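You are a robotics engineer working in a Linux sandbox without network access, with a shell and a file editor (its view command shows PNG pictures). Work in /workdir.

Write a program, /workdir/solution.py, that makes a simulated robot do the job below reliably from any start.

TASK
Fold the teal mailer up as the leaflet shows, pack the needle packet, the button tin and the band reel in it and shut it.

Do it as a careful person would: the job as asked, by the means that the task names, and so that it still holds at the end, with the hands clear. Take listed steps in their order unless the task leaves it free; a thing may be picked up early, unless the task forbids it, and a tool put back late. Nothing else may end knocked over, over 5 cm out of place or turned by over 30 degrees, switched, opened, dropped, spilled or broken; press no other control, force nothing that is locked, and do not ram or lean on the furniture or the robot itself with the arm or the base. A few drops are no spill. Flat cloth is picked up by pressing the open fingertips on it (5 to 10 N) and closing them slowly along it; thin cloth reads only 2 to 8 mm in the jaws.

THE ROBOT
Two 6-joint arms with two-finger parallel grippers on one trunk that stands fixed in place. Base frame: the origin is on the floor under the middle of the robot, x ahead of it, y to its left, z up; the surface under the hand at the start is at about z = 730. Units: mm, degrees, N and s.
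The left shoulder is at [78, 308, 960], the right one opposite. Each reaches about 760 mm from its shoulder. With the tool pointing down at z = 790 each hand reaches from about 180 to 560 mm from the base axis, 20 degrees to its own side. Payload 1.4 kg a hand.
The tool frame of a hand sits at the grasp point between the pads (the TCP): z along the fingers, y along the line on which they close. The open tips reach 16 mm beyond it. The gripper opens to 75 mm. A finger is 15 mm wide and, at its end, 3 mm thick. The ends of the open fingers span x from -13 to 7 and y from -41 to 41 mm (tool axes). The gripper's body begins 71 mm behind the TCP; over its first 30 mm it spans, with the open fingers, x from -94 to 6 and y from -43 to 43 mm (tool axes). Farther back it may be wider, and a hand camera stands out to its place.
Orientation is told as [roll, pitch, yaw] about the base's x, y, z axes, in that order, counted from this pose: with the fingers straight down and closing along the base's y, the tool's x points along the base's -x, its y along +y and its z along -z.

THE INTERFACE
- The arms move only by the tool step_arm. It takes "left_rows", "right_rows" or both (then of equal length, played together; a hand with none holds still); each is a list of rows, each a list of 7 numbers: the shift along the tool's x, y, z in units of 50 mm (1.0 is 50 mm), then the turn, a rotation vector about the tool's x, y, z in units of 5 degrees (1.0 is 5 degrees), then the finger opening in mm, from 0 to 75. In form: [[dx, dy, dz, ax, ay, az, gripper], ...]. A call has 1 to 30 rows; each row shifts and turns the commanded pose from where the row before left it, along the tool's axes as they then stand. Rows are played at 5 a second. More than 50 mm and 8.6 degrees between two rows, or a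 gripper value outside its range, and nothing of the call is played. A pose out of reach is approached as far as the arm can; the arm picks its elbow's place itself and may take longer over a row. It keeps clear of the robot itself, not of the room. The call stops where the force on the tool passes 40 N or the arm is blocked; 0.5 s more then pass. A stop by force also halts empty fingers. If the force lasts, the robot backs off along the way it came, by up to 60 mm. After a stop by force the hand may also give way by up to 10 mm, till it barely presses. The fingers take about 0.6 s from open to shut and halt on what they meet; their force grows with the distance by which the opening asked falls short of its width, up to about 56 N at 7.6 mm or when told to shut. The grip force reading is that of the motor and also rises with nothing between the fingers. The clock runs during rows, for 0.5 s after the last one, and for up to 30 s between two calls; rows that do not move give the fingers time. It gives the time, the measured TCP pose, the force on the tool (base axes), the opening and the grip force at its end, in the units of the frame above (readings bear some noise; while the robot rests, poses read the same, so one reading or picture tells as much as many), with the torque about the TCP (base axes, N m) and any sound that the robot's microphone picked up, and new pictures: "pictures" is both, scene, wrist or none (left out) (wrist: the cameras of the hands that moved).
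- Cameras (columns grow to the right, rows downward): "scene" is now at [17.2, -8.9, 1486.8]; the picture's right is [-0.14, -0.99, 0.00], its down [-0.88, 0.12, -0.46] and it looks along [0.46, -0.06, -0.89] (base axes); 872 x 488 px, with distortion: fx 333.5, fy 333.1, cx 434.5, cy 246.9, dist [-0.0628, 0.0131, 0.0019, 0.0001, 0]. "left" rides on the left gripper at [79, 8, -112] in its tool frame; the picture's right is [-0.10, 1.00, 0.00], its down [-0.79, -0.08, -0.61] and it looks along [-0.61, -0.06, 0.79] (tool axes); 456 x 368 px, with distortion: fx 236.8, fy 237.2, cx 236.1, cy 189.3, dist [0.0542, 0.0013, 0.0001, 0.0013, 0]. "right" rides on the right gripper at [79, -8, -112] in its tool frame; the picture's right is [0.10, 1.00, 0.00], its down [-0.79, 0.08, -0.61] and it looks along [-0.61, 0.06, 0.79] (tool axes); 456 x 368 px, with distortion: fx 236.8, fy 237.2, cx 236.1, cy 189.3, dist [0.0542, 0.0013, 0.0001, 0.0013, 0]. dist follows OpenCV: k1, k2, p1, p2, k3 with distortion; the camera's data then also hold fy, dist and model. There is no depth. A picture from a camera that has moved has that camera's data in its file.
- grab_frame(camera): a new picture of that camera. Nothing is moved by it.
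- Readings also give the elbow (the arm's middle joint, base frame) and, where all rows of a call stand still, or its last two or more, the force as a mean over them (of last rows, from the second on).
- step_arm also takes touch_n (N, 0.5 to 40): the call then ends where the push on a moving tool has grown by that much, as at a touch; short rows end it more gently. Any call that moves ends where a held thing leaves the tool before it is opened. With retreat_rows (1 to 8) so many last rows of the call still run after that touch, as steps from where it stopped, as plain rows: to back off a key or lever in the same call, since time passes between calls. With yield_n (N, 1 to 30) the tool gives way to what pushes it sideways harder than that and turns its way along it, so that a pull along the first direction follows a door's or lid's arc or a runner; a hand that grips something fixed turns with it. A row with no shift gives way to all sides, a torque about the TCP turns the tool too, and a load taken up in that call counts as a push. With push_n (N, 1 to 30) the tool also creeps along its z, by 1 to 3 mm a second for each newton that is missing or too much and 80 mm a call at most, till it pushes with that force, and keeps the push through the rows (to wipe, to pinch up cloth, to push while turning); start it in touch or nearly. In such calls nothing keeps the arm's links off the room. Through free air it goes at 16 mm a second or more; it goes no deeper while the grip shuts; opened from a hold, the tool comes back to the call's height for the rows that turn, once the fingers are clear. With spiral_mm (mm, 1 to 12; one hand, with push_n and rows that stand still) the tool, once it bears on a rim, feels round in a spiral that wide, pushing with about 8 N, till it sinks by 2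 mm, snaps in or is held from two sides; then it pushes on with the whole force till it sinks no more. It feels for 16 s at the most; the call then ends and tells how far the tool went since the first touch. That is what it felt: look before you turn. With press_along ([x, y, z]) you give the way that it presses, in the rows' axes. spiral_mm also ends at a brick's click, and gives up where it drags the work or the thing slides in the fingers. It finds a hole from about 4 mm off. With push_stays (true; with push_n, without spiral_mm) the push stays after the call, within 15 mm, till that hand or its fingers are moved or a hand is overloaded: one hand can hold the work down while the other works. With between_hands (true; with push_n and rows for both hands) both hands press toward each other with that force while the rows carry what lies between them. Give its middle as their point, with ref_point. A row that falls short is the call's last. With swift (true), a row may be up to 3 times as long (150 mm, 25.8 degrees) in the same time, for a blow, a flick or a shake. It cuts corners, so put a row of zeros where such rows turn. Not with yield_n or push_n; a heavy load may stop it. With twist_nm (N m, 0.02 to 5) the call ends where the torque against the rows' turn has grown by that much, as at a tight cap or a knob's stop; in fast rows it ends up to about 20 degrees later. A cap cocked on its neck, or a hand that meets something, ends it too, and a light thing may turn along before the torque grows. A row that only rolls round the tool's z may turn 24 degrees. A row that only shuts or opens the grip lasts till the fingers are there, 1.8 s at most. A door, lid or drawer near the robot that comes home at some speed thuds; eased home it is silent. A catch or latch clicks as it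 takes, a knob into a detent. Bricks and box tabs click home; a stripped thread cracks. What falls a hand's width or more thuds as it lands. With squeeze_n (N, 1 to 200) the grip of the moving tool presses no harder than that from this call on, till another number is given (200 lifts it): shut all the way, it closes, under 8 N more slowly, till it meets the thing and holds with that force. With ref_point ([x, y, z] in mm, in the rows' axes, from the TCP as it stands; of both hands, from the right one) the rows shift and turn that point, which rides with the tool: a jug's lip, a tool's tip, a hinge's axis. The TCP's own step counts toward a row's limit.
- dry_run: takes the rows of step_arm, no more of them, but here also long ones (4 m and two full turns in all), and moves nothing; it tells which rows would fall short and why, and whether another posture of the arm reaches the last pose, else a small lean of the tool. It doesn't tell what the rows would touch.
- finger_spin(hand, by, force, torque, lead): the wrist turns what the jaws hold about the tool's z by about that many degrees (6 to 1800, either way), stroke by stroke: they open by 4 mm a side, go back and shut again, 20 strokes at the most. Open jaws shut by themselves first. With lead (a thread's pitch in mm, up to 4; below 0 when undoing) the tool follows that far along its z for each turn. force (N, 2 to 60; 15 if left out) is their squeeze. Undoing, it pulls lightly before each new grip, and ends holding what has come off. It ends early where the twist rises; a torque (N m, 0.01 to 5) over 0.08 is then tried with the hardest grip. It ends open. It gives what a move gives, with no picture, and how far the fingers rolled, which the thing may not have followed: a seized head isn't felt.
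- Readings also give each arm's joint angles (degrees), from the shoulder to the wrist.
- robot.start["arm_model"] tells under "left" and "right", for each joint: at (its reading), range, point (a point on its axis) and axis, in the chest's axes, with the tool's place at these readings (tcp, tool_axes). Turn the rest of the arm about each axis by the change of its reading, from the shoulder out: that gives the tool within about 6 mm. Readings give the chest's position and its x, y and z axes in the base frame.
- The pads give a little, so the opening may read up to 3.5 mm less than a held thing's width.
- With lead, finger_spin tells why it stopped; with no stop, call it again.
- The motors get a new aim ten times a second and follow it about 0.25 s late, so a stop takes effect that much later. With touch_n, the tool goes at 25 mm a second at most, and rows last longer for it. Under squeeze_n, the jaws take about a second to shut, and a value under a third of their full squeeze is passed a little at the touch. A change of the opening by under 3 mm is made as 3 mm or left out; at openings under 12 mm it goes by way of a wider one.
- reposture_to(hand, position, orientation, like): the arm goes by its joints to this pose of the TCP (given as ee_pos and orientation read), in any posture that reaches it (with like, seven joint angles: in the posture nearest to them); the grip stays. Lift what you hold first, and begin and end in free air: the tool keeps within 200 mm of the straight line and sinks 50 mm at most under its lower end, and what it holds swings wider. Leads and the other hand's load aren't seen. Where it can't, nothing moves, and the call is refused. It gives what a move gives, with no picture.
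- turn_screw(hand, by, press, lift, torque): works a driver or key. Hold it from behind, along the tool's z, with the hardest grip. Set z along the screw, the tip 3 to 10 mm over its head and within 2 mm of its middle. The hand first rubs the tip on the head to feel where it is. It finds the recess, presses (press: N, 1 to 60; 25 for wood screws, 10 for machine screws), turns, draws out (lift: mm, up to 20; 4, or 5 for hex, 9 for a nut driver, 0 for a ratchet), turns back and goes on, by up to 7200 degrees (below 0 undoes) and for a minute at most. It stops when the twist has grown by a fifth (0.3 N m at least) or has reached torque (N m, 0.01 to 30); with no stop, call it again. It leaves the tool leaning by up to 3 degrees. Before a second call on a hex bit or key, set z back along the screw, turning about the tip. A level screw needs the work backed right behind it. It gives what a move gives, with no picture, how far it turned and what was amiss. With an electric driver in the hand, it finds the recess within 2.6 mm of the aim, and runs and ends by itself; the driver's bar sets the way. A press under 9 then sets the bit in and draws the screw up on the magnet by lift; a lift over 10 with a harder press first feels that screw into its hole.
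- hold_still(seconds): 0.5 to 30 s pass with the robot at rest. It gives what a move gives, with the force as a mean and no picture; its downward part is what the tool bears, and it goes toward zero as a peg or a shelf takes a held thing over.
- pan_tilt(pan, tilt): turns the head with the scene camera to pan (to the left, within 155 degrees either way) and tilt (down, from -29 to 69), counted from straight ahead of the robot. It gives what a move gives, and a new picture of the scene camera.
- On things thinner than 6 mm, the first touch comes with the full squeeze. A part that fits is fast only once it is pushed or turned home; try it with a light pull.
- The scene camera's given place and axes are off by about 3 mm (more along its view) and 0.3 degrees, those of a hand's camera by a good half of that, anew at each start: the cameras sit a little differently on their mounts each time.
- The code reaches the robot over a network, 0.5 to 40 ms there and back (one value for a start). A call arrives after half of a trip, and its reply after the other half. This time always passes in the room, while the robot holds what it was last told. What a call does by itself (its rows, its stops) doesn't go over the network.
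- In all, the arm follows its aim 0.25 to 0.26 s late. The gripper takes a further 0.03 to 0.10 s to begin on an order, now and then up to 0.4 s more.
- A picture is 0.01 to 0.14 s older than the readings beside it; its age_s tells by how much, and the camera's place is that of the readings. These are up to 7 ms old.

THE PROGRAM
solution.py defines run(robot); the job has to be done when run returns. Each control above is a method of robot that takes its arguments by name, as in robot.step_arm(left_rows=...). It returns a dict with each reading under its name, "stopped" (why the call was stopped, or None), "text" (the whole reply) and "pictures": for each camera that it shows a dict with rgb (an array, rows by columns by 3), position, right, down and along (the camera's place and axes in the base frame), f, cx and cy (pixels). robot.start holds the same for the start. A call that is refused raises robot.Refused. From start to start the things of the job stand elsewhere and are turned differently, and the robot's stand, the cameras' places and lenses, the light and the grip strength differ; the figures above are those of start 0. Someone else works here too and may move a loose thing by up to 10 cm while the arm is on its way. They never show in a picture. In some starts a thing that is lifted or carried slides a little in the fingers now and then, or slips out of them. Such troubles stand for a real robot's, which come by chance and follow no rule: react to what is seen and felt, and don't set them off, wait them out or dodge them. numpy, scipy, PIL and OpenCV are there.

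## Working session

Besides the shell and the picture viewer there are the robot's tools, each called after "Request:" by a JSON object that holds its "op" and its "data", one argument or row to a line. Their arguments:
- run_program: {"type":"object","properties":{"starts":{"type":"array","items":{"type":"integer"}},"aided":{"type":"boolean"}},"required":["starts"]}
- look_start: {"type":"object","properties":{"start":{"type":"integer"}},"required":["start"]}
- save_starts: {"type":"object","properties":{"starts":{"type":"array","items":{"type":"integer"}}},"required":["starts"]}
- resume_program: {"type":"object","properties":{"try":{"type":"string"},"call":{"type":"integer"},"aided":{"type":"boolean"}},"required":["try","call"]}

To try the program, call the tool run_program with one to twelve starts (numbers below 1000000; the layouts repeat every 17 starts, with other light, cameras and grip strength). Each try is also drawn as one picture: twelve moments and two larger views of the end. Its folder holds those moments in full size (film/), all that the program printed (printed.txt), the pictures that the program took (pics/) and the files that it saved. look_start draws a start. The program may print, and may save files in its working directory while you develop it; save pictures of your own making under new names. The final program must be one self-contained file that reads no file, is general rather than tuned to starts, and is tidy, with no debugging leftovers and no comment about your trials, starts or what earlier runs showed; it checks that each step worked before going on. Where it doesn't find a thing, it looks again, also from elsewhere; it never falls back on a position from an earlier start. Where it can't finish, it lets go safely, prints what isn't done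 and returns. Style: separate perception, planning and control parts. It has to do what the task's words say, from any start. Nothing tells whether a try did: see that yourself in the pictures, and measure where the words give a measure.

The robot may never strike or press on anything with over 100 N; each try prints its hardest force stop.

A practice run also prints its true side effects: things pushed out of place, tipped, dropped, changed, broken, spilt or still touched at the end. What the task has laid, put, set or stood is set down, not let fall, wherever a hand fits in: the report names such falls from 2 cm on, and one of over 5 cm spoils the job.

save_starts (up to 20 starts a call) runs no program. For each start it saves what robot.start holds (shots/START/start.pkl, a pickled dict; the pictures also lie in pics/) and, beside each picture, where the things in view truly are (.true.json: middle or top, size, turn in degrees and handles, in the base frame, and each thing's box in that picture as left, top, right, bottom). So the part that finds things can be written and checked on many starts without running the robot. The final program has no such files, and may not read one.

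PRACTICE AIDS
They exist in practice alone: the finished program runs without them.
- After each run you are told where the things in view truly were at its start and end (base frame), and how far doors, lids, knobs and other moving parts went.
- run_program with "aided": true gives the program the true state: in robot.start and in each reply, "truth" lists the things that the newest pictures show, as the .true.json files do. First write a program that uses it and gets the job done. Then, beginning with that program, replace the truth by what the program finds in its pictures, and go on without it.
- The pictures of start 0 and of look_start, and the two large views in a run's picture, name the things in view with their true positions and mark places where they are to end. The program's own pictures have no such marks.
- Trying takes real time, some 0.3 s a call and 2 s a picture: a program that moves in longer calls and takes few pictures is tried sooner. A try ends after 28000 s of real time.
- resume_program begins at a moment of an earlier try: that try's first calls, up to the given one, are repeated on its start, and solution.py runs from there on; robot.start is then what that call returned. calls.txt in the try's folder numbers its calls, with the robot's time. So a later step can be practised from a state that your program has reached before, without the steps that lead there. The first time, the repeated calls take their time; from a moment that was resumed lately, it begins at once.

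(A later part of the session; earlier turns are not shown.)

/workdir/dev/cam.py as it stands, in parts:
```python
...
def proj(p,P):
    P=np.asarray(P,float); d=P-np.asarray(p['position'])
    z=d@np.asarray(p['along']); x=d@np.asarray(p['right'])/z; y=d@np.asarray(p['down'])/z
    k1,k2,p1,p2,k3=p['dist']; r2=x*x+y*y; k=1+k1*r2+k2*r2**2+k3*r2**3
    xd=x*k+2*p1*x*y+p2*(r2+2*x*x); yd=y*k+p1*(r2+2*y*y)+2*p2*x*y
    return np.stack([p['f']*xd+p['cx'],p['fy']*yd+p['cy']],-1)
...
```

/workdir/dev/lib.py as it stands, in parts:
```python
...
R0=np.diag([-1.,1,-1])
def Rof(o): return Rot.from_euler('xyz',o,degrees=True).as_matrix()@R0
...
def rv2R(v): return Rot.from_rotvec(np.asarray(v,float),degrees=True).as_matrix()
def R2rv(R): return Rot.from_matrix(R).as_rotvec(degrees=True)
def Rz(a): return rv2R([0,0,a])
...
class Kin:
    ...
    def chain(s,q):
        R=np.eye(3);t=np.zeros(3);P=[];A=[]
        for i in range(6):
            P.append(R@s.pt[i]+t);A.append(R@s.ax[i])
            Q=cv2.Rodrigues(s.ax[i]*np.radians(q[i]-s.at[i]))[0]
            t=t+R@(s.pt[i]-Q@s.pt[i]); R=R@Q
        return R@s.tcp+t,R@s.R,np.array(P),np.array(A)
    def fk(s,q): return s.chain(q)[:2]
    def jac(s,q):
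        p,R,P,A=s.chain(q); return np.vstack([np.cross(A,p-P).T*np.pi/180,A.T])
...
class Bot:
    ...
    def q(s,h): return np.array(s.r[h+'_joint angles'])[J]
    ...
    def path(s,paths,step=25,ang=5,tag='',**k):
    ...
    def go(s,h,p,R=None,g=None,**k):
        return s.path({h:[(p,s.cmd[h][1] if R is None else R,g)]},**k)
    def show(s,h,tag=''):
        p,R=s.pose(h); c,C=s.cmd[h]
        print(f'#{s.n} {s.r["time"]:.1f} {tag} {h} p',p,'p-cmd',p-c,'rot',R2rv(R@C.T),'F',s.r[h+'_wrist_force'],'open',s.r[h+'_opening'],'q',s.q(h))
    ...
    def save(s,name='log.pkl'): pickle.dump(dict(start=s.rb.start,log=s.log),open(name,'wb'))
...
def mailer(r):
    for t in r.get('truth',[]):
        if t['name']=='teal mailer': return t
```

```bash
cd /workdir; cat > dev/outl.py <<'E'
import numpy as np
half=[(0,-107),(7,-110),(10,-117),(90,-117),(90,-116),(117,-115),(139,-102),(139,-60),(137,-57.5),(90,-57),(90,-54),(93,-54),(156,-54),(156,-49),(222.5,-48),(222.5,48),(156,49),(156,54),(93,54),(90,54),(90,57),(137,57.5),(139,60),(139,102),(117,115),(90,116),(90,117),(82,117),(82,119),(95,122),(113,135),(134,163),(134,197),(82,215),(82,221.5),(76,221.5),(76,260),(71,272),(58,277),(0,277)]
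OUT=np.array(half+[(-x,y) for x,y in half[-2:0:-1]],float)
E
cat > /tmp/v.py <<'E'
import sys; sys.path.insert(0,'/workdir/dev')
from lib import *; from cam import *; from outl import *
from PIL import Image
L=pickle.load(open('runs/004_start14/log.pkl','rb')); m=mailer(L['start'])
P=np.c_[OUT,np.zeros(len(OUT))]@Rz(m['yaw']).T+[*m['centre'][:2],732.7]
P=np.concatenate([np.linspace(P[i],P[(i+1)%len(P)],8) for i in range(len(P))])
ims=[]
for e in L['log']:
    if e['tag'] in('left','right'):
        p=e['r']['pictures'][e['tag']]; im=p['rgb'].copy()
        for u in proj(p,P):
            if np.abs(u).max()<1000: cv2.circle(im,tuple(np.round(u).astype(int)),1,(255,0,0),-1)
        ims.append(im)
ims=ims[::5]
Image.fromarray(np.vstack([np.hstack(ims[i*4:i*4+4]) for i in range(3)])).save('/tmp/a.png')
K={h:Kin(L['start'],h) for h in('left','right')}
for h in K:
    E=[]
    for e in L['log']:
        if e['tag']==h:
            r=e['r'];p,R=K[h].fk(np.array(r[h+'_joint angles'])[J]);E.append(np.r_[p-r[h+'_ee_pos'],R2rv(R@Rof(r[h+'_orientation']).T)])
    print(h,np.mean(E,0),np.std(E,0))
E
python3 /tmp/v.py
```

```text
left [-0. -0.  0. -0.  0. -0.] [0.3 0.3 0.2 0.  0.  0.1]
right [-0.2  0.  -0.1 -0.   0.   0. ] [0.3 0.3 0.3 0.  0.1 0. ]
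```

View /tmp/a.png

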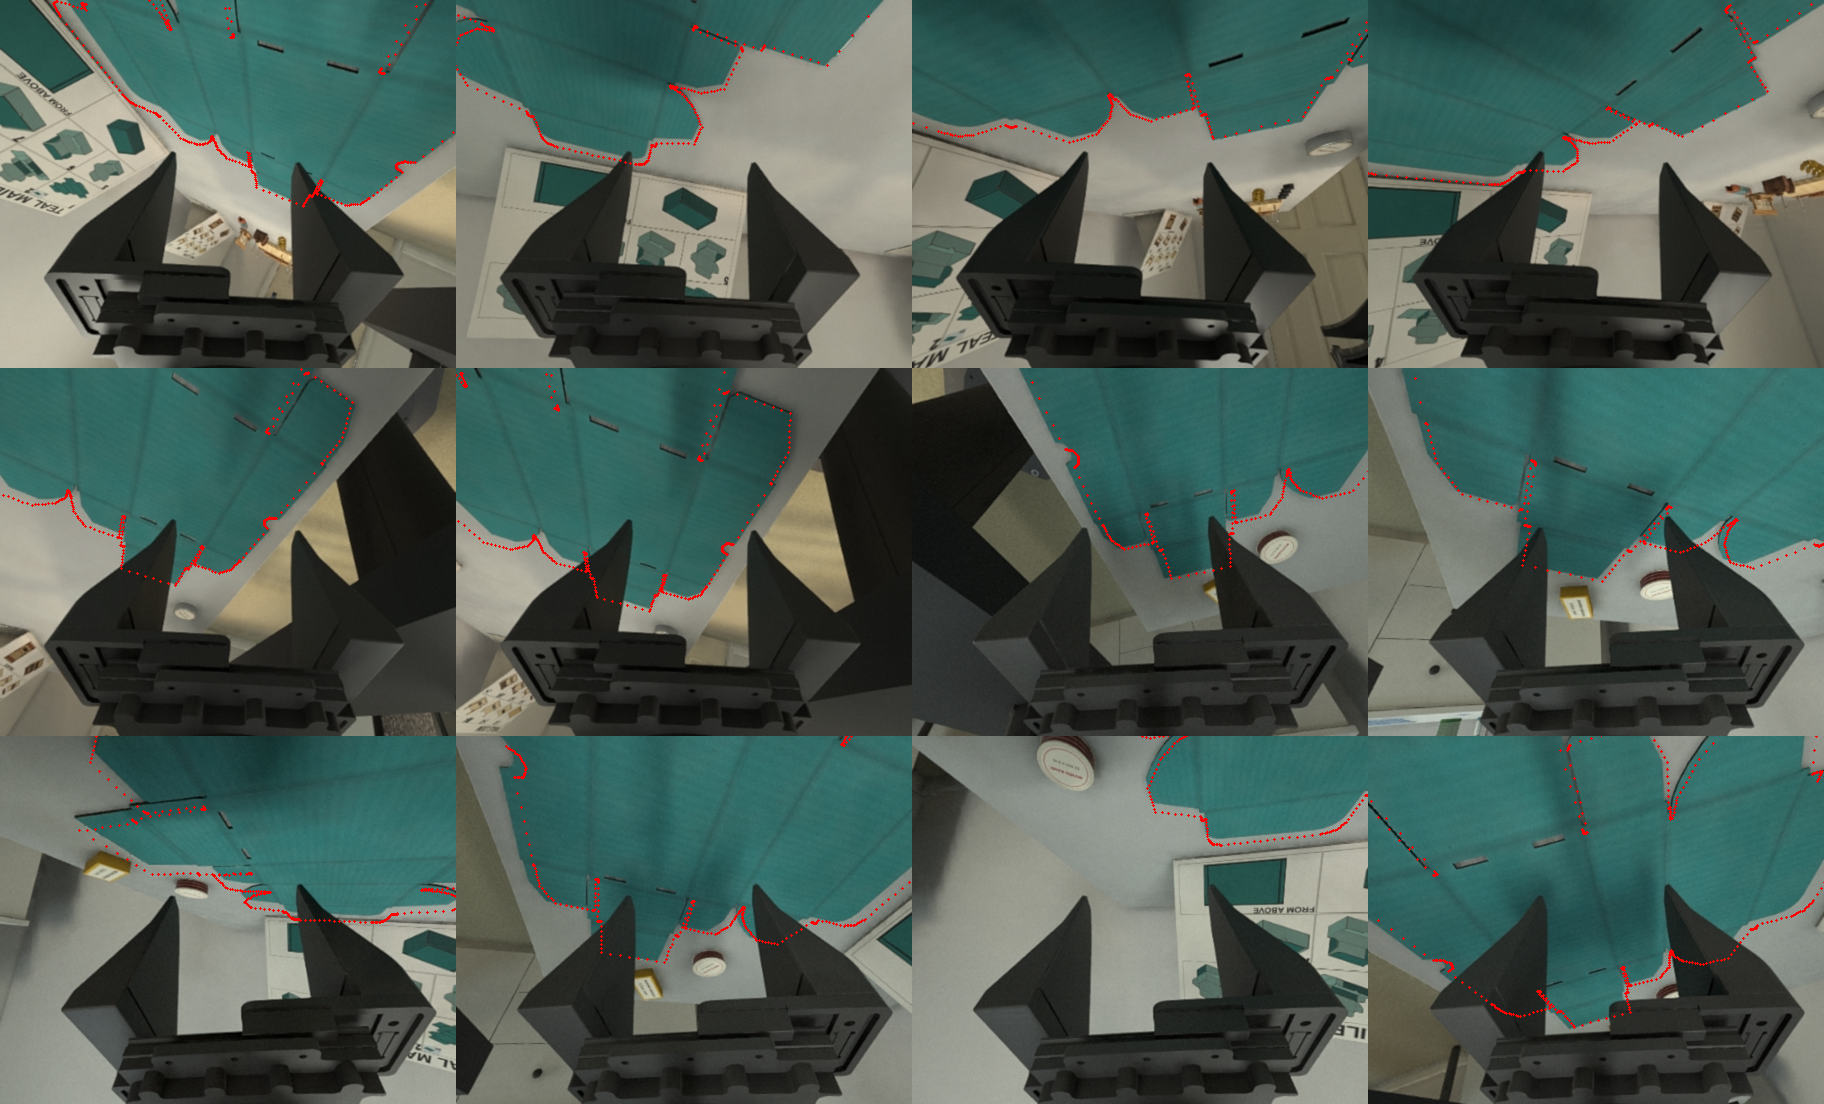

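```bash
cd /workdir; cat > dev/fit0.py <<'E'
import sys; sys.path.insert(0,'/workdir/dev')
from lib import *; from cam import *; import outl
from scipy.ndimage import map_coordinates
from scipy.optimize import least_squares
def samples(OUT,step=4,z=2.7):
    P=[];N=[];I=[]
    for i in range(len(OUT)):
        a,b=OUT[i],OUT[(i+1)%len(OUT)]; l=np.linalg.norm(b-a)
        if l<6: continue
        n=max(1,int(l/step)); t=(b-a)/l
        for s in (np.arange(n)+.5)/n: P.append([*(a+s*(b-a)),z]);N.append([t[1],-t[0],0]);I.append(i)
    return np.array(P),np.array(N),np.array(I)
def moved(p,x,about):
    R=rv2R(x[3:]); q=dict(p); q['position']=about+R@(np.array(p['position'])-about)+x[:3]
    for k in('right','down','along'): q[k]=R@p[k]
    return q
def chroma(rgb):
    f=rgb.astype(np.float32); return cv2.GaussianBlur((f[...,1]+f[...,2])/2-f[...,0],(0,0),0.7)
def measure(p,C,mask,P,N,W):
    z=(P-p['position'])@p['along']; u=proj(p,P); T=np.cross([0,0,1],N); t=proj(p,P+T*.5)-u; n=np.stack([t[:,1],-t[:,0]],1); n/=np.linalg.norm(n,axis=1)[:,None]
    n*=np.sign(((proj(p,P+N*.5)-u)*n).sum(1))[:,None]
    H,Wd=C.shape; ok=(z>30)&(u[:,0]>3)&(u[:,0]<Wd-4)&(u[:,1]>3)&(u[:,1]<H-4)
    s=np.arange(-W-3,W+3.01,.5); U=u[:,None]+n[:,None]*s[None,:,None]
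    pr=map_coordinates(C,[U[...,1],U[...,0]],order=1,mode='nearest'); mk=map_coordinates(mask.astype(np.float32),[U[...,1],U[...,0]],order=1,cval=1)
    g=pr[:,:-4]-pr[:,4:]; ins=pr[:,:-4]; sc=s[2:-2]
    g=np.where((mk[:,:-4]>0)|(mk[:,4:]>0),0,g)
    g2=g*np.exp(-(sc/(1.5*W))**2); g2[:,:3]=0; g2[:,-3:]=0
    k=g2.argmax(1); r=np.arange(len(k)); k=np.clip(k,1,len(sc)-2)
    a,b,c=g[r,k-1],g[r,k],g[r,k+1]; d=sc[k]+.5*np.clip(.5*(a-c)/np.minimum(a-2*b+c,-1e-6),-1,1)
    ok&=(b>14)&(a>0)&(c>0)
    return ok,u+n*d[:,None],n
def fit(p,mask,P,N,about,x0=None,Ws=(25,15,8,4,3,2)):
    C=chroma(p['rgb']); x=np.zeros(6) if x0 is None else x0.copy()
    for W in Ws:
        ok,v,n=measure(moved(p,x,about),C,mask,P,N,W)
        f=lambda y: np.r_[((proj(moved(p,y,about),P[ok])-v[ok])*n[ok]).sum(1),y[:3]/(3 if W>5 else 30),y[3:]/(2 if W>5 else 20)]
        o=least_squares(f,x,loss='cauchy',f_scale=max(.5,W/6)); x=o.x
    res=f(x)[:-6]; cov=np.linalg.inv(o.jac.T@o.jac)
    return x,ok,v,n,res,np.sqrt(np.diag(cov))
def gmask(ims):
    m=np.percentile(np.array([i.max(2) for i in ims]),70,axis=0)<75
    m[:140]=False
    return cv2.dilate(m.astype(np.uint8),np.ones((9,9)))>0
if __name__=='__main__':
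    out={}
    for run in ['004_start14','004_start31']:
        L=pickle.load(open(f'runs/{run}/log.pkl','rb')); m=mailer(L['start']); M=Rz(m['yaw']); c=np.array([*m['centre'][:2],730])
        P,N,I=samples(outl.OUT); 
        for h in('left','right'):
            E=[e for e in L['log'] if e['tag']==h]; mask=gmask([e['r']['pictures'][h]['rgb'] for e in E]); R=[]
            for e in E:
                p=e['r']['pictures'][h]; tcp=np.array(e['r'][h+'_ee_pos'])
                x,ok,v,n,res,sd=fit(p,mask,P@M.T+c,N@M.T,tcp)
                R.append(dict(x=x,sd=sd,p=p,tcp=tcp,r=e['r'],cmd=e['cmd'],mask=mask,n=ok.sum(),rms=np.median(np.abs(res))))
                if run=='004_start14' and len(R)%3==0: print(h,x,sd,ok.sum(),round(np.median(np.abs(res)),2),np.array(e['r'][h+'_joint angles'])[J])
            X=np.array([r['x'] for r in R]); print(run,h,np.median(X,0),X.std(0))
            out[run,h]=(R,M,c,L['start'])
    pickle.dump(out,open('/tmp/fit0.pkl','wb'))
E
python3 dev/fit0.py
cat > /tmp/mos.py <<'E'
import sys; sys.path.insert(0,'/workdir/dev')
from fit0 import *
from PIL import Image
out=pickle.load(open('/tmp/fit0.pkl','rb')); s=3.5
X,Y=np.meshgrid(np.arange(-10,240,1/s),np.arange(290,-130,-1/s)); acc=np.zeros(X.shape+(3,));W=np.zeros(X.shape)
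for (run,h),(R,M,c,_) in out.items():
  for r in R:
    if r['rms']>.7 or r['n']<100: continue
    p=moved(r['p'],r['x'],r['tcp'])
    for sg in(1,-1):
        P=np.stack([sg*X,Y,np.full_like(X,2.7)],-1)@M.T+c; d=P-p['position']; z=d@p['along']; uv=proj(p,P).astype(np.float32)
        im=cv2.remap(p['rgb'],uv[...,0],uv[...,1],cv2.INTER_CUBIC); mk=cv2.remap((~r['mask']).astype(np.uint8),uv[...,0],uv[...,1],cv2.INTER_NEAREST)
        D=np.linalg.norm(d,axis=-1); w=mk*(z>.5*D)*(-d[...,2]/D)**4*(200/D)**4; acc+=im*w[...,None];W+=w
im=np.clip(acc/(W[...,None]+1e-9)*1.8,0,255).astype(np.uint8)
for x in range(0,240,10):
    cv2.line(im,(int((x+10)*s),0),(int((x+10)*s),8),(255,0,0),1)
    if x%20==0: cv2.putText(im,str(x),(int((x+10)*s)-10,22),0,0.4,(255,0,0))
for y in range(-120,290,10):
    cv2.line(im,(0,int((290-y)*s)),(8,int((290-y)*s)),(255,0,0),1)
    if y%20==0: cv2.putText(im,str(y),(10,int((290-y)*s)+4),0,0.4,(255,0,0))
for x,y in outl.OUT: cv2.circle(im,(int((x+10)*s),int((290-y)*s)),2,(255,0,0),-1)
Image.fromarray(im).save('/tmp/a.png')
E
python3 /tmp/mos.py
```

```text
left [-0.   0.3  3.3 -0.9 -1.8  1.5] [0.3 1.  1.1 0.2 0.4 0.4] 131 0.37 [ 47.8  66.   47.4  39.4 113.   21.1]
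left [ 1.7 -3.3  0.8  0.5 -1.9  1.6] [0.5 0.9 0.6 0.3 0.2 0.3] 145 0.44 [ 52.3  54.1  66.9  43.6  85.1 -13.5]
left [ 4.5 -2.7 -0.8  0.2 -1.9  2.4] [0.9 2.9 2.1 0.6 0.5 0.5] 136 0.32 [41.4 48.2 57.7 48.1 94.1 54.9]
left [-0.5 -4.6  3.2  0.3 -1.8  1.6] [1.8 1.4 1.3 0.4 0.3 0.3] 181 0.44 [ 43.3  32.7  91.4  34.3  81.9 -25.8]
left [-1.6 -5.2  4.2  0.3 -1.8  1.6] [2.3 1.7 2.4 0.5 0.4 0.3] 206 0.28 [ 41.8  17.8 108.4  32.2  80.9 -52. ]
left [-0.8 -5.   0.3  0.4 -2.1  1.8] [1.1 0.8 1.  0.4 0.3 0.3] 144 0.45 [ 43.2  48.5  77.1  36.9  79.8 -17.2]
left [ 2.1 -3.1 -1.7 -0.5 -2.4  2.5] [2.9 5.  3.3 0.8 0.7 1. ] 91 0.17 [ 47.2  47.3  60.8  36.7 101.6  30.2]
left [ 3.4  1.4 -0.8 -0.5 -2.1  0.9] [1.1 2.8 1.6 0.6 0.4 0.5] 152 0.31 [30.7 49.  52.5 60.1 94.3 35.8]
left [ 2.4 -4.4 -1.3 -0.2 -2.3  1.7] [0.5 0.9 0.8 0.2 0.3 0.2] 236 0.43 [49.2 41.  78.3 44.3 95.6 27.9]
left [ 2.  -2.4 -1.1  0.3 -2.3  1.8] [0.5 0.7 0.4 0.2 0.1 0.1] 147 0.35 [39.5 54.7 63.1 50.6 80.7 -4.1]
004_start14 left [ 1.  -3.9  1.1  0.2 -2.   1.6] [1.8 2.2 1.9 0.6 0.3 0.3]
right [-3.9  2.7 -0.2 -0.1 -2.4  1.9] [0.9 2.3 0.6 0.4 0.2 0.3] 201 0.42 [41.7 50.7 48.8 72.8 93.6 47.6]
right [-5.8 -0.7  2.3  0.4 -2.1  1.8] [0.7 1.8 1.1 0.3 0.3 0.3] 181 0.37 [ 46.8  62.5  30.3  70.8 104.   37. ]
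right [-1.2  8.3  1.5 -1.6 -2.   0.8] [0.6 1.1 0.6 0.3 0.3 0.1] 177 0.45 [22.3 57.  51.1 72.2 90.3 40.7]
right [-0.3 -0.9  2.   0.  -2.   1.9] [0.9 1.5 0.9 0.3 0.2 0.3] 171 0.36 [ 35.1  30.7 100.5  24.4 100.6  10.8]
right [-2.8 -0.2  0.8  1.  -2.1  1.8] [1.2 1.7 0.4 0.5 0.3 0.3] 167 0.36 [ 41.5  64.6  36.   77.4  89.3 -34.2]
right [-1.5  1.   1.3 -0.8 -2.2  1. ] [1.9 1.4 0.6 0.2 0.3 0.3] 216 0.27 [ 23.8  29.7  90.3  43.5  60.4 -29.7]
right [ 3.1  1.4  6.2 -0.8 -1.7  1.4] [1.3 1.2 2.  0.6 0.2 0.2] 185 0.39 [ 40.4  13.9 114.5  41.8  79.2 -65.5]
right [-3.6  3.6  2.8 -0.6 -2.1  0.5] [0.7 1.6 0.7 0.2 0.2 0.4] 163 0.23 [ 42.3  29.  112.2  -3.6 106.1  43.3]
right [ 0.5  3.5 -0.3 -0.3 -1.8  1.8] [0.9 1.  0.7 0.3 0.2 0.1] 162 0.27 [ 32.5  59.   42.1  73.7  83.2 -22.8]
right [-0.6  0.4  3.7 -0.3 -1.9  0.9] [0.9 1.2 0.7 0.2 0.1 0.3] 177 0.2 [ 38.6  15.4 124.6   1.7 110.8  28.3]
004_start14 right [-1.4  0.7  1.8 -0.4 -2.1  1. ] [2.  2.5 2.2 0.5 0.4 0.5]
004_start31 left [-1.  -4.8 -1.1 -0.1 -2.3  1.6] [1.9 1.9 2.  0.6 0.4 0.4]
004_start31 right [-0.9  5.8 -0.6 -0.5 -2.   0.9] [2.3 2.3 2.5 0.4 0.4 0.5]/tmp/mos.py:11: RuntimeWarning: overflow encountered in cast
  P=np.stack([sg*X,Y,np.full_like(X,2.7)],-1)@M.T+c; d=P-p['position']; z=d@p['along']; uv=proj(p,P).astype(np.float32)
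```

View /tmp/a.png

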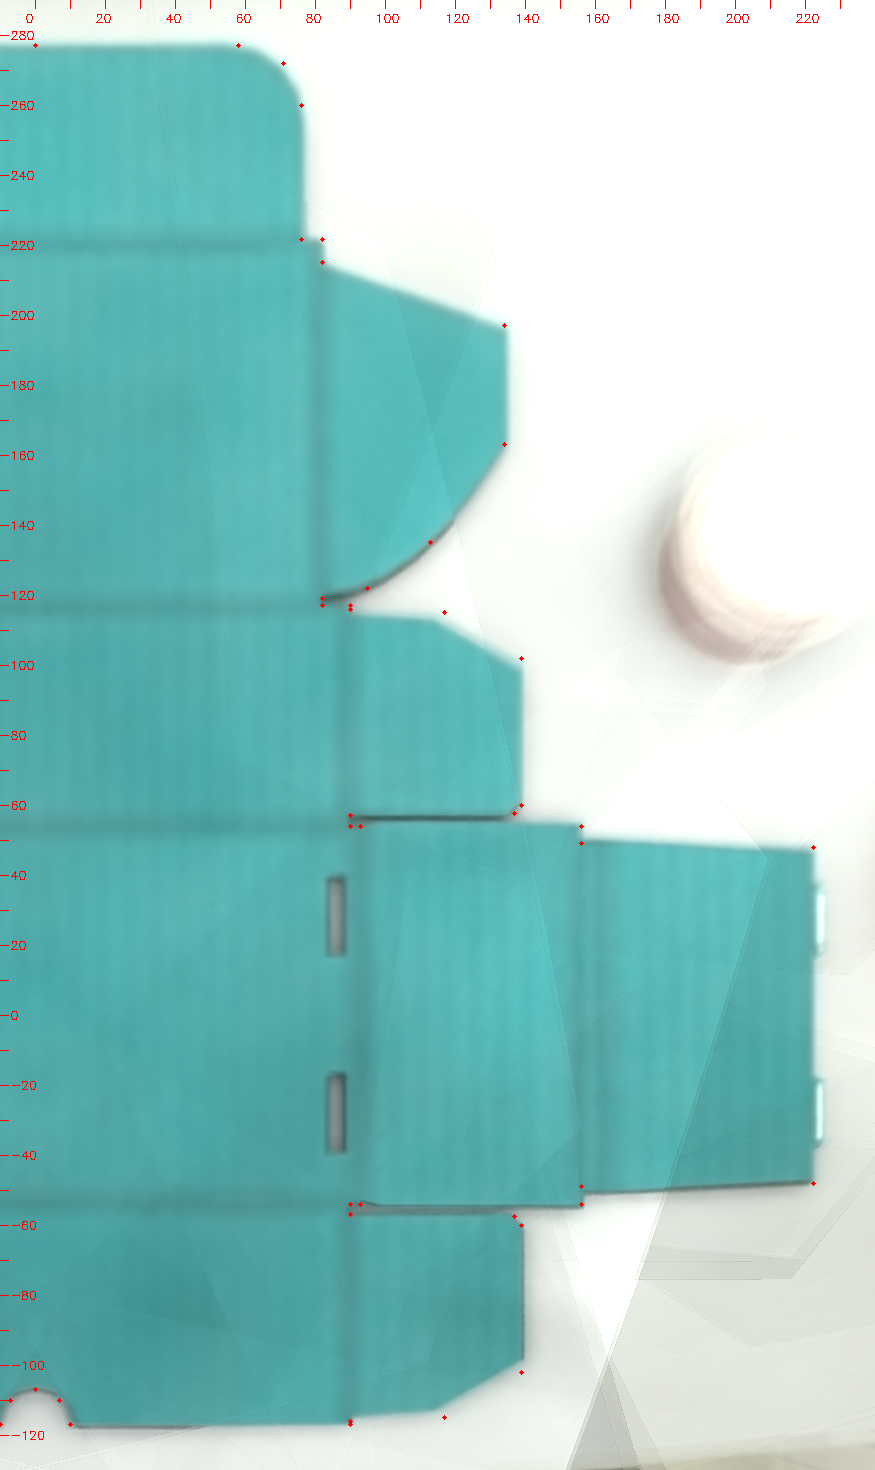

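```bash
cd /workdir; cat > dev/outl.py <<'E'
import numpy as np
half=[(0,-107),(7,-110),(10,-117),(90,-117),(90,-114.5),(113,-113),(139,-98.5),(139,-61),(135,-57),(90,-57),(90,-54.3),(156,-54.3),(156,-50.5),(222.3,-47.5),(222.3,47.5),(156,50.5),(156,54.3),(90,54.3),(90,57),(135,57),(139,61),(139,98.5),(113,113),(90,114.5),(90,117),(82,117),(82,119.5),(95,122.5),(105,128.5),(113,135.5),(120,143),(134.5,163),(134.5,196),(82,214.5),(82,221.5),(76.5,221.5),(76.5,255),(74,265),(68,272.5),(58,276.5),(50,277),(0,277)]
OUT=np.array(half+[(-x,y) for x,y in half[-2:0:-1]],float)
E
cat > dev/fit1.py <<'E'
import sys; sys.path.insert(0,'/workdir/dev')
from fit0 import *
out=pickle.load(open('/tmp/fit0.pkl','rb'))
P,N,I=samples(outl.OUT,3)
SL=[np.array([(sx*83,y0),(sx*89,y0),(sx*89,y0+22.5),(sx*83,y0+22.5)]) for sx in(1,-1) for y0 in(17,-39.5)]
for s in SL:
    if s[0,0]>0: s=s[::-1]
    a,b,_=samples(s,3); P=np.r_[P,a];N=np.r_[N,b]
def gtorque(K,q):
    p,R,Pt,A=K.chain(q); ms=[(1.3,(Pt[1]+Pt[2])/2,1),(1.0,(Pt[2]+Pt[3])/2,2),(.45,Pt[3],3),(.4,Pt[4],4),(.75,Pt[5]+R[:,2]*50,5)]
    return np.array([sum(np.cross(c-Pt[j],[0,0,-9.81*m])@A[j] for m,c,l in ms if l>=j)/1000 for j in range(6)])
for (run,h),(R,M,c,st) in out.items():
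    K=Kin(st,h); D=[]
    for r in R:
        x,ok,v,n,res,sd=fit(r['p'],r['mask'],P@M.T+c,N@M.T,r['tcp'],r['x'],(3,2,2))
        if ok.sum()<80: continue
        q=np.array(r['r'][h+'_joint angles'])[J]; qc,_=K.ik(*r['cmd'][h],q)
        g=np.abs(res)<1.2
        D.append(dict(p=r['p'],tcp=r['tcp'],P=(P@M.T+c)[ok][g],v=v[ok][g],n=n[ok][g],q=q,lag=qc-q,Jm=K.jac(q),R=K.fk(q)[1],tau=gtorque(K,q),x=x,sd=sd))
    def pred(d,y,mode):
        dq=y[:6].copy()
        if 'g' in mode: dq+=y[15:21]*d['tau']
        if 'b' in mode: dq-=y[21:27]*np.tanh(d['lag']/.15)
        if 's' in mode: dq+=y[27:33]*np.tanh(d['tau']/.15)
        x=d['Jm']@dq; x[:3]+=d['R']@y[6:9]+y[12:15]; x[3:]+=d['R']@y[9:12]
        return x
    for mode in['','g','b','s','gbs']:
        def f(y): return np.concatenate([((proj(moved(d['p'],pred(d,y,mode),d['tcp']),d['P'])-d['v'])*d['n']).sum(1) for d in D]+[y[:6]/1,y[6:9]/1,y[9:12]/.3,y[12:15]/1,y[15:]/.3])
        o=least_squares(f,np.zeros(33)); y=o.x
        E=np.array([pred(d,y,mode)-d['x'] for d in D if d['sd'][:3].max()<1.6])
        np.set_printoptions(precision=2)
        print(run,h,mode.ljust(3),'rms',round(np.sqrt(np.mean(o.fun**2)),3),'tcp err',E.std(0),'\n     off',y[:6],'cam',y[6:12],'base',y[12:15],*( ['\n     g',y[15:21],'b',y[21:27],'s',y[27:]] if mode=='gbs' else []))
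    print('   lag abs',np.abs([d['lag'] for d in D]).mean(0),'mean',np.mean([d['lag'] for d in D],0),'tau',np.mean([d['tau'] for d in D],0))
E
python3 dev/fit1.py
```

```text
004_start14 left     rms 1.191 tcp err [1.31 1.36 0.89 0.43 0.22 0.22] 
     off [-0.31  0.61  0.29 -2.15  1.62  0.78] cam [-1.22  0.24 -3.67  0.   -0.25 -0.09] base [-8.15 -4.37  1.67]
004_start14 left g   rms 1.041 tcp err [0.92 1.51 0.9  0.4  0.23 0.23] 
     off [-0.18 -3.36  2.3  -1.74  1.65  0.87] cam [-1.72 -0.2  -2.17 -0.1  -0.17 -0.06] base [-3.53 -7.08 -6.93]
004_start14 left b   rms 0.926 tcp err [1.19 1.01 0.95 0.42 0.21 0.2 ] 
     off [-0.24  0.7   0.19 -2.24  1.6   0.81] cam [-1.68  0.19 -4.79 -0.05 -0.17 -0.09] base [-8.4  -3.49  0.72]
004_start14 left s   rms 1.17 tcp err [1.21 1.41 0.92 0.43 0.24 0.23] 
     off [-0.38  0.56  0.34 -3.06  1.55  0.75] cam [-1.08  0.01 -3.27 -0.04 -0.25 -0.07] base [-8.43 -4.42  2.21]
004_start14 left gbs rms 0.757 tcp err [0.82 1.25 0.94 0.37 0.23 0.2 ] 
     off [-0.08 -2.32  1.66 -2.2   1.56  0.94] cam [-2.11 -0.25 -2.09 -0.2  -0.27 -0.07] base [-4.14 -5.35 -4.28] 
     g [ 0.    0.13 -0.05  0.33 -3.06  0.  ] b [ 0.16  0.02 -0.04 -0.11  0.04  0.02] s [ 0.   -0.21  0.15  0.29  0.76 -0.  ]
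   lag abs [0.18 0.65 0.52 0.41 0.26 0.29] mean [ 0.03  0.17 -0.32  0.23 -0.03 -0.13] tau [ 0.   10.6   5.39  0.61  0.01  0.  ]
004_start14 right     rms 1.181 tcp err [1.09 1.73 1.15 0.37 0.13 0.22] 
     off [ 0.71  0.87 -0.35 -1.35  1.36 -0.8 ] cam [ 2.84  1.03 -3.91 -0.03 -0.57 -0.14] base [-2.44 -0.69  3.25]
004_start14 right g   rms 0.996 tcp err [1.29 1.44 1.26 0.36 0.29 0.19] 
     off [ 0.75 -3.4   1.66 -0.92  1.33 -0.79] cam [ 1.13  1.09 -2.84 -0.02 -0.45 -0.15] base [ 2.88  2.89 -5.4 ]
004_start14 right b   rms 0.973 tcp err [0.81 1.44 1.16 0.39 0.14 0.2 ] 
     off [ 0.81  0.75 -0.33 -1.39  1.32 -0.66] cam [ 2.47  1.31 -3.62  0.13 -0.52 -0.15] base [-2.59 -1.68  2.26]
004_start14 right s   rms 1.171 tcp err [1.11 1.77 1.14 0.37 0.13 0.21] 
     off [ 0.72  0.81 -0.18 -1.89  1.36 -0.79] cam [ 3.04  0.95 -2.55 -0.02 -0.68 -0.14] base [-2.27 -0.49  5.34]
004_start14 right gbs rms 0.786 tcp err [0.94 1.36 1.22 0.36 0.25 0.17] 
     off [ 0.77 -2.55  1.02 -1.13  1.35 -0.72] cam [ 1.07  1.31 -1.19  0.09 -0.53 -0.16] base [ 0.88  1.6  -3.26] 
     g [-0.    0.14  0.02  0.45 -1.22  0.  ] b [ 0.15  0.01 -0.   -0.   -0.02  0.03] s [-0.   -0.23  0.09  0.04  0.64  0.  ]
   lag abs [0.2  0.66 0.52 0.37 0.35 0.32] mean [ 0.08  0.22 -0.31  0.25  0.15  0.08] tau [ 0.    9.81  5.33  0.64  0.02 -0.  ]
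004_start31 left     rms 1.198 tcp err [1.25 1.5  0.94 0.44 0.22 0.27] 
     off [-0.29  0.68  0.32 -2.36  1.68  0.79] cam [ 0.13 -1.15 -2.65  0.23 -0.46  0.01] base [-8.31 -4.68  1.79]
004_start31 left g   rms 1.044 tcp err [0.9  1.71 0.94 0.41 0.23 0.28] 
     off [-0.16 -3.4   2.35 -1.92  1.71  0.88] cam [-0.33 -1.57 -0.94  0.12 -0.4   0.03] base [-3.63 -7.46 -7.05]
004_start31 left b   rms 0.96 tcp err [1.14 1.2  0.98 0.41 0.2  0.24] 
     off [-0.17  0.66  0.43 -2.62  1.61  0.82] cam [-0.36 -1.4  -2.97  0.19 -0.35  0.02] base [-8.54 -3.35  1.35]
004_start31 left s   rms 1.18 tcp err [1.16 1.53 0.97 0.44 0.23 0.28] 
     off [-0.37  0.62  0.35 -3.33  1.62  0.75] cam [ 0.24 -1.37 -2.45  0.19 -0.44  0.03] base [-8.65 -4.74  2.02]
004_start31 left gbs rms 0.818 tcp err [0.79 1.45 0.96 0.38 0.21 0.24] 
     off [-0.02 -2.48  1.82 -2.07  1.62  0.94] cam [-0.78 -1.74 -1.19  0.08 -0.41  0.04] base [-4.29 -5.42 -5.54] 
     g [-0.    0.14 -0.06  0.37 -2.33 -0.  ] b [0.19 0.05 0.05 0.01 0.05 0.05] s [ 0.   -0.22  0.16 -0.07  0.54 -0.  ]
   lag abs [0.21 0.67 0.37 0.31 0.25 0.28] mean [ 0.17  0.09  0.01 -0.07  0.07 -0.04] tau [ 0.   10.61  5.4   0.61  0.01  0.  ]
004_start31 right     rms 1.226 tcp err [1.03 1.84 1.06 0.36 0.13 0.24] 
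     off [ 0.68  0.88 -0.49 -1.26  1.52 -0.55] cam [-0.22  2.68  0.19 -0.14 -0.38 -0.23] base [-3.14  0.13  2.41]
004_start31 right g   rms 1.048 tcp err [1.23 1.56 1.14 0.35 0.27 0.21] 
     off [ 0.7  -3.08  1.19 -0.87  1.49 -0.56] cam [-1.76  2.76  1.23 -0.14 -0.29 -0.24] base [ 1.72  3.6  -5.51]
004_start31 right b   rms 0.897 tcp err [0.73 1.33 1.04 0.35 0.13 0.23] 
     off [ 0.73  0.84 -0.67 -1.29  1.43 -0.47] cam [-1.22  2.93 -0.59 -0.02 -0.22 -0.25] base [-4.39 -1.7  -0.22]
004_start31 right s   rms 1.213 tcp err [1.06 1.89 1.05 0.36 0.14 0.23] 
     off [ 0.67  0.83 -0.37 -1.96  1.54 -0.56] cam [ 0.02  2.55  1.59 -0.15 -0.49 -0.23] base [-3.28  0.49  4.42]
004_start31 right gbs rms 0.739 tcp err [0.8  1.26 1.05 0.32 0.19 0.21] 
     off [ 0.64 -1.48  0.07 -1.85  1.5  -0.57] cam [-1.93  2.98  1.47 -0.11 -0.26 -0.26] base [-2.38  1.29 -3.52] 
     g [-0.    0.1   0.06  0.22 -0.43  0.  ] b [0.21 0.04 0.03 0.07 0.01 0.07] s [ 0.   -0.13  0.01  0.83  0.34  0.  ]
   lag abs [0.16 0.65 0.39 0.29 0.38 0.32] mean [0.05 0.04 0.01 0.03 0.15 0.03] tau [ 0.    9.83  5.33  0.64  0.02 -0.  ]
```

```bash
cd /workdir; cat >> dev/lib.py <<'E'
import builtins
_f=[None]
def P(*a):
    if _f[0] is None: _f[0]=open('out.txt','w')
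    builtins.print(*a,file=_f[0],flush=True)
print=P
def tool(az,tilt,roll=0,side=0):
    """fingers point toward azimuth az, tilt from straight down"""
    return Rz(az)@rv2R([0,-tilt,0])@rv2R([side,0,0])@R0@Rz(roll)
E
sed -i 's/^print=P$//; s/print(f.#{s.n}/P(f'"'"'#{s.n}/; s/print(.   STOP/P('"'"'   STOP/; s/print(.   NOTE/P('"'"'   NOTE/' dev/lib.py
sed -i 's/^def P(/def Pr(/; s/ P(f/ Pr(f/; s/: P(/: Pr(/' dev/lib.py; grep -n "Pr(" dev/lib.py
cat > solution.py <<'E'
import sys; sys.path.insert(0,'/workdir/dev')
from lib import *
def run(robot):
    b=Bot(robot)
    b.path({'left':[([250,380,950],R0)],'right':[([250,-380,950],R0)]})
    b.go('right',[400,-90,850],tool(45,0,0))
    b.go('left',[345,15,900],tool(-60,70,0)); b.show('left')
    for g in (75,0):
      for roll in ([-110,-80,-50,-20,10,40,70,100] if g else [100,55,10,-35,-80]):
        R=tool(45,0,roll); ax=np.array([430,-100,850])
        b.go('right',ax+R[:,0]*44,R,g); b.show('right')
        b.go('left',b.cmd['left'][0],pictures='wrist',tag='v')
    b.save()
E
```

```text
52:        if r.get('stopped'): Pr('   STOP',r['stopped'])
54:            if 'sound' in k or 'heard' in k or 'short' in k: Pr('   NOTE',k,r[k])
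79:        Pr(f'#{s.n} {s.r["time"]:.1f} {tag} {h} p',p,'p-cmd',p-c,'rot',R2rv(R@C.T),'F',s.r[h+'_wrist_force'],'open',s.r[h+'_opening'],'q',s.q(h))
90:def Pr(*a):
```

Request:
{"op": "run_program", "data": {
  "starts": [14]
}}

```text
start 14: the program ran to its end; ended at 47 s after 29 calls; force stops 0; side effects: none; picture: runs/005_start14/film.png
truly, at the start (base frame, mm): teal mailer middle [373.0, -12.0, 731.0], turned -94.0 degrees; needle packet middle [395.0, -305.0, 738.0], turned -67.0 degrees; teal mailer inside top [377.0, -13.0, 733.0], turned -94.0 degrees; button tin middle [302.0, 300.0, 738.0], turned -44.0 degrees; band reel middle [483.0, -226.0, 738.0], turned -127.0 degrees; teal mailer left front ear middle [298.0, 108.0, 731.0], turned to -0.0 degrees (shut 90.0, open 0.0); teal mailer left outer wall middle [382.0, 112.0, 731.0], turned to -0.0 degrees (shut 90.0, open 0.0); teal mailer front wall middle [288.0, -6.0, 731.0], turned to 0.0 degrees (shut 90.0, open 0.0); teal mailer left wall top middle [385.0, 147.0, 731.0], turned to 0.0 degrees (shut 90.0, open 0.0); teal mailer left inner wall middle [388.0, 181.0, 731.0], turned to 0.0 degrees (shut 90.0, open 0.0); teal mailer left back ear middle [465.0, 95.0, 731.0], turned to 0.0 degrees (shut 90.0, open 0.0); teal mailer back wall middle [458.0, -19.0, 731.0], turned to -0.0 degrees (shut 90.0, open 0.0); teal mailer right front ear middle [280.0, -119.0, 731.0], turned to -0.0 degrees (shut 90.0, open 0.0); teal mailer right outer wall middle [363.0, -137.0, 731.0], turned to -0.0 degrees (shut 90.0, open 0.0); teal mailer left lid wing middle [550.0, 79.0, 731.0], turned to 0.0 degrees (shut 90.0, open 0.0); teal mailer lid middle [542.0, -26.0, 731.0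], turned to -0.0 degrees (shut 90.0, open 0.0)
truly, at the end (base frame, mm): teal mailer middle [373.0, -12.0, 731.0], turned -94.0 degrees; needle packet middle [395.0, -305.0, 738.0], turned -67.0 degrees; teal mailer inside top [377.0, -13.0, 733.0], turned -94.0 degrees; band reel middle [483.0, -226.0, 738.0], turned -127.0 degrees; teal mailer right back ear middle [448.0, -132.0, 731.0], turned to 0.0 degrees (shut 90.0, open 0.0); teal mailer right outer wall middle [363.0, -137.0, 731.0], turned to -0.0 degrees (shut 90.0, open 0.0); teal mailer right lid wing middle [534.0, -130.0, 731.0], turned to 0.0 degrees (shut 90.0, open 0.0); teal mailer right wall top middle [360.0, -172.0, 731.0], turned to 0.0 degrees (shut 90.0, open 0.0); teal mailer back wall middle [458.0, -19.0, 731.0], turned to -0.0 degrees (shut 90.0, open 0.0); teal mailer right inner wall middle [357.0, -206.0, 731.0], turned to 0.0 degrees (shut 90.0, open 0.0); teal mailer lid middle [542.0, -26.0, 731.0], turned to -0.0 degrees (shut 90.0, open 0.0); teal mailer front wall middle [288.0, -6.0, 731.0], turned to 0.0 degrees (shut 90.0, open 0.0); teal mailer left front ear middle [298.0, 108.0, 731.0], turned to -0.0 degrees (shut 90.0, open 0.0); teal mailer left outer wall middle [382.0, 112.0, 731.0], turned to -0.0 degrees (shut 90.0, open 0.0); teal mailer right front ear middle [280.0, -119.0, 731.0], turned to -0.0 degrees (shut 90.0, open 0.0); teal mailer left wall top middle [385.0, 147.0, 731.0], turned to 0.0 degrees (shut 90.0, open 0.0)
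truly, parts that move: teal mailer left front ear turns from 90 (shut) to 0 (open) degrees: -0 at the start, -0 to -0 on the way, -0 at the end; teal mailer left outer wall turns from 90 (shut) to 0 (open) degrees: -0 at the start, -0 to -0 on the way, -0 at the end; teal mailer front wall turns from 90 (shut) to 0 (open) degrees: 0 at the start, 0 to 0 on the way, 0 at the end; teal mailer left wall top turns from 90 (shut) to 0 (open) degrees: 0 at the start, 0 to 0 on the way, 0 at the end; teal mailer left inner wall turns from 90 (shut) to 0 (open) degrees: 0 at the start, 0 to 0 on the way, 0 at the end; teal mailer left back ear turns from 90 (shut) to 0 (open) degrees: 0 at the start, 0 to 0 on the way, 0 at the end; teal mailer back wall turns from 90 (shut) to 0 (open) degrees: -0 at the start, -0 to -0 on the way, -0 at the end; teal mailer right front ear turns from 90 (shut) to 0 (open) degrees: -0 at the start, -0 to -0 on the way, -0 at the end
```

```bash
cd /workdir; cut -c1-110 runs/005_start14/out.txt; python3 - <<'E'
import pickle,numpy as np
from PIL import Image
L=pickle.load(open('runs/005_start14/log.pkl','rb'))
ims=[(255*(e['r']['pictures']['left']['rgb'][::-1,::-1][120:]/255)**.55).astype(np.uint8) for e in L['log'] if e['tag']=='v'][:12]
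Image.fromarray(np.vstack([np.hstack(ims[i*4:i*4+4]) for i in range(3)])).save('/tmp/a.png')
E
```

```text
#3 10.6  left p [343.8  16.8 900.4] p-cmd [-1.2  1.8  0.4] rot [-0.2  0.2  0.8] F [0.0, 0.0, -0.2] open 75.0 q
#4 15.5  right p [ 462.1 -114.5  845.2] p-cmd [-7.8  4.1 -4.8] rot [-0.5  0.6 -7.9] F [-0.2, -0.1, -1.5] open 
#6 17.9  right p [ 444.9 -130.9  845.2] p-cmd [-10.3   5.1  -4.8] rot [-0.6  0.8 -7.2] F [-2.1, -1.3, -1.1] op
#8 20.4  right p [ 424.2 -134.3  846.4] p-cmd [-9.6  9.5 -3.6] rot [-0.4  0.3 -7. ] F [-0.8, -0.3, -0.3] open 
#10 22.9  right p [ 403.1 -128.3  847.8] p-cmd [-8.3 11.6 -2.2] rot [-0.4  0.2 -7.3] F [2.6, 1.6, -0.3] open 7
#12 25.3  right p [ 389.1 -110.3  848.8] p-cmd [-4.9 14.9 -1.2] rot [-0.2 -0.  -7.3] F [2.5, 0.9, 0.1] open 75
#14 27.7  right p [383.3 -88.7 849.1] p-cmd [-2.9 15.1 -0.9] rot [-0.3  0.2 -7.1] F [1.5, 1.0, 1.3] open 75.0 
#16 30.1  right p [390.3 -67.1 848.6] p-cmd [ 0.2 14.3 -1.4] rot [-0.3  0.3 -7.2] F [1.5, 1.8, -0.2] open 75.0
#18 32.6  right p [406.5 -51.5 847.7] p-cmd [ 1.7 12.5 -2.3] rot [-0.2  0.2 -7.3] F [0.2, -0.1, 0.2] open 75.0
#20 34.4  right p [406.9 -51.9 847.7] p-cmd [ 2.1 12.1 -2.3] rot [-0.2  0.2 -7.4] F [1.2, 1.4, 0.1] open 0.0 q
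#22 37.4  right p [385.1 -78.9 846.3] p-cmd [-1.6 13.5 -3.7] rot [-0.4  0.3 -8. ] F [-0.4, 0.3, -0.2] open 0.0
#24 40.5  right p [ 388.8 -111.9  848.6] p-cmd [-5.2 13.3 -1.4] rot [-0.3  0.2 -7.8] F [2.1, 1.8, 0.0] open 0.
#26 43.5  right p [ 414.7 -133.5  849. ] p-cmd [-7.7  9.8 -1. ] rot [-0.4  0.1 -8. ] F [2.5, 1.4, 1.5] open 0.
#28 46.5  right p [ 446.8 -130.6  848.2] p-cmd [-8.4  5.4 -1.8] rot [-0.5  0.1 -8.1] F [2.0, 0.9, 0.8] open 0.
```

View /tmp/a.png

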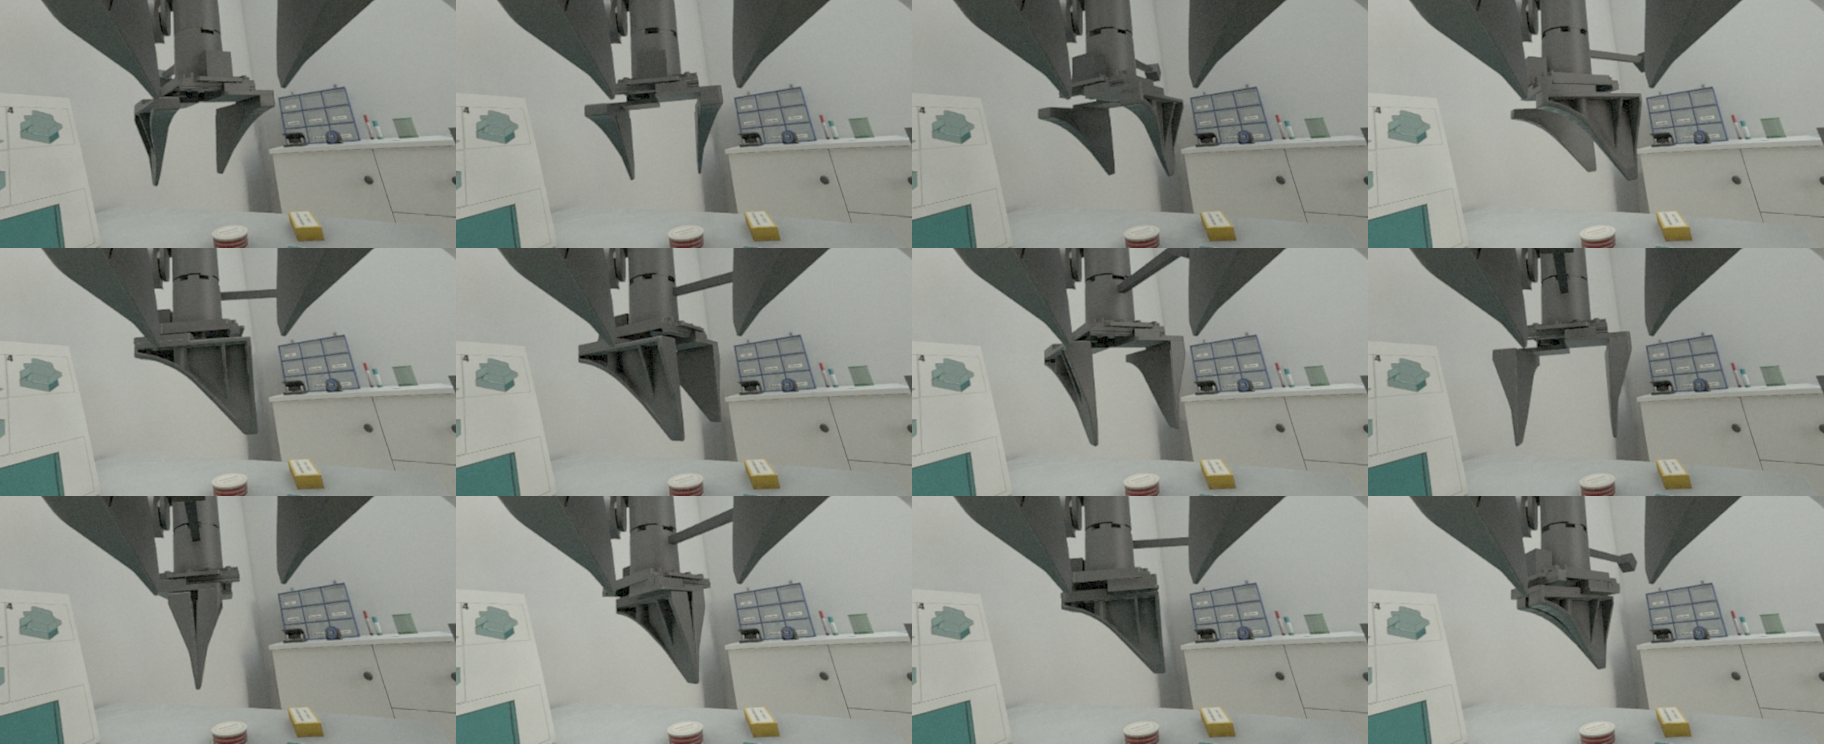

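```bash
cd /workdir; cat > /tmp/f.py <<'E'
import sys; sys.path.insert(0,'/workdir/dev')
from fit0 import *
from PIL import Image
L=pickle.load(open('runs/005_start14/log.pkl','rb'))
print([ (k,v) for k,v in L['log'][3]['r'].items() if k not in L['log'][0]['r'] and k!='pictures'])
print(L['log'][3]['r']['text'][-400:])
K={h:Kin(L['start'],h) for h in('left','right')}
off={'left':([-0.31,0.61,0.29,-2.15,1.62,0.78],[-8.15,-4.37,1.67],[-1.22,0.24,-3.67]),'right':([0.71,0.87,-0.35,-1.35,1.36,-0.8],[-2.44,-0.69,3.25],[0,0,0])}
V=[e for e in L['log'] if e['tag']=='v']; ims=[]
for i,plane in((4,'xz'),(10,'xz'),(7,'yz'),(8,'yz')):
    r=V[i]['r']; T={}
    for h in K:
        q=np.array(r[h+'_joint angles'])[J]; x=K[h].jac(q)@off[h][0]; x[:3]+=off[h][1]+Rof(r[h+'_orientation'])@off[h][2]; T[h]=x
    p=moved(r['pictures']['left'],T['left'],np.array(r['left_ee_pos']))
    o=np.array(r['right_ee_pos'])+T['right'][:3]; R=rv2R(T['right'][3:])@Rof(r['right_orientation'])
    c=R.T@(p['position']-o); print(c)
    s=4; A,Z=np.meshgrid(np.arange(-110,20,1/s) if plane=='xz' else np.arange(-65,65,1/s),np.arange(-150,30,1/s))
    Pn=np.stack([A,np.full_like(A,np.sign(c[1])*(r['right_opening']/2+2)),Z],-1) if plane=='xz' else np.stack([np.full_like(A,3),A,Z],-1)
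    uv=proj(p,Pn@R.T+o).astype(np.float32); im=cv2.remap(p['rgb'],uv[...,0],uv[...,1],cv2.INTER_CUBIC); im=(255*(im/255)**.55).astype(np.uint8)
    a0=A[0,0]
    for a in range(-100,70,20): cv2.line(im,(int((a-a0)*s),0),(int((a-a0)*s),720),(255,0,0),1); cv2.putText(im,str(a),(int((a-a0)*s),715),0,.45,(255,0,0))
    for z in range(-140,30,20): cv2.line(im,(0,(z+150)*s),(520,(z+150)*s),(255,0,0),1); cv2.putText(im,str(z),(0,(z+150)*s),0,.45,(255,0,0))
    ims.append(im)
Image.fromarray(np.hstack(ims)).save('/tmp/a.png')
E
python3 /tmp/f.py
```

```text
[('right hand out of reach, approached as far as the arm can', 'row 22 (row 22: joint 6 at its end (1 is at the shoulder); short by 4.0 mm and 5.0 degrees)')]
.6, 58.4, 90.1, -117.2]
right_elbow: [220.0, -208.0, 1165.9]
right hand out of reach, approached as far as the arm can: row 22 (row 22: joint 6 at its end (1 is at the shoulder); short by 4.0 mm and 5.0 degrees)
right joints allow a turn about the tool's z of: [240.0, 0.0]
chest position: [0.0, 0.1, 960.0]
chest axes: [[1.0, 0.0, 0.0], [0.0, 1.0, 0.0], [0.0, 0.0, 1.0]]
head pan, tilt: [-1.2, 57.0]
[-17.1 265.4 -27.9]
[-14.8 266.8 -28.3]
[221.8 -26.3 -28.2]
[221.9 -26.7 -28.2]
```

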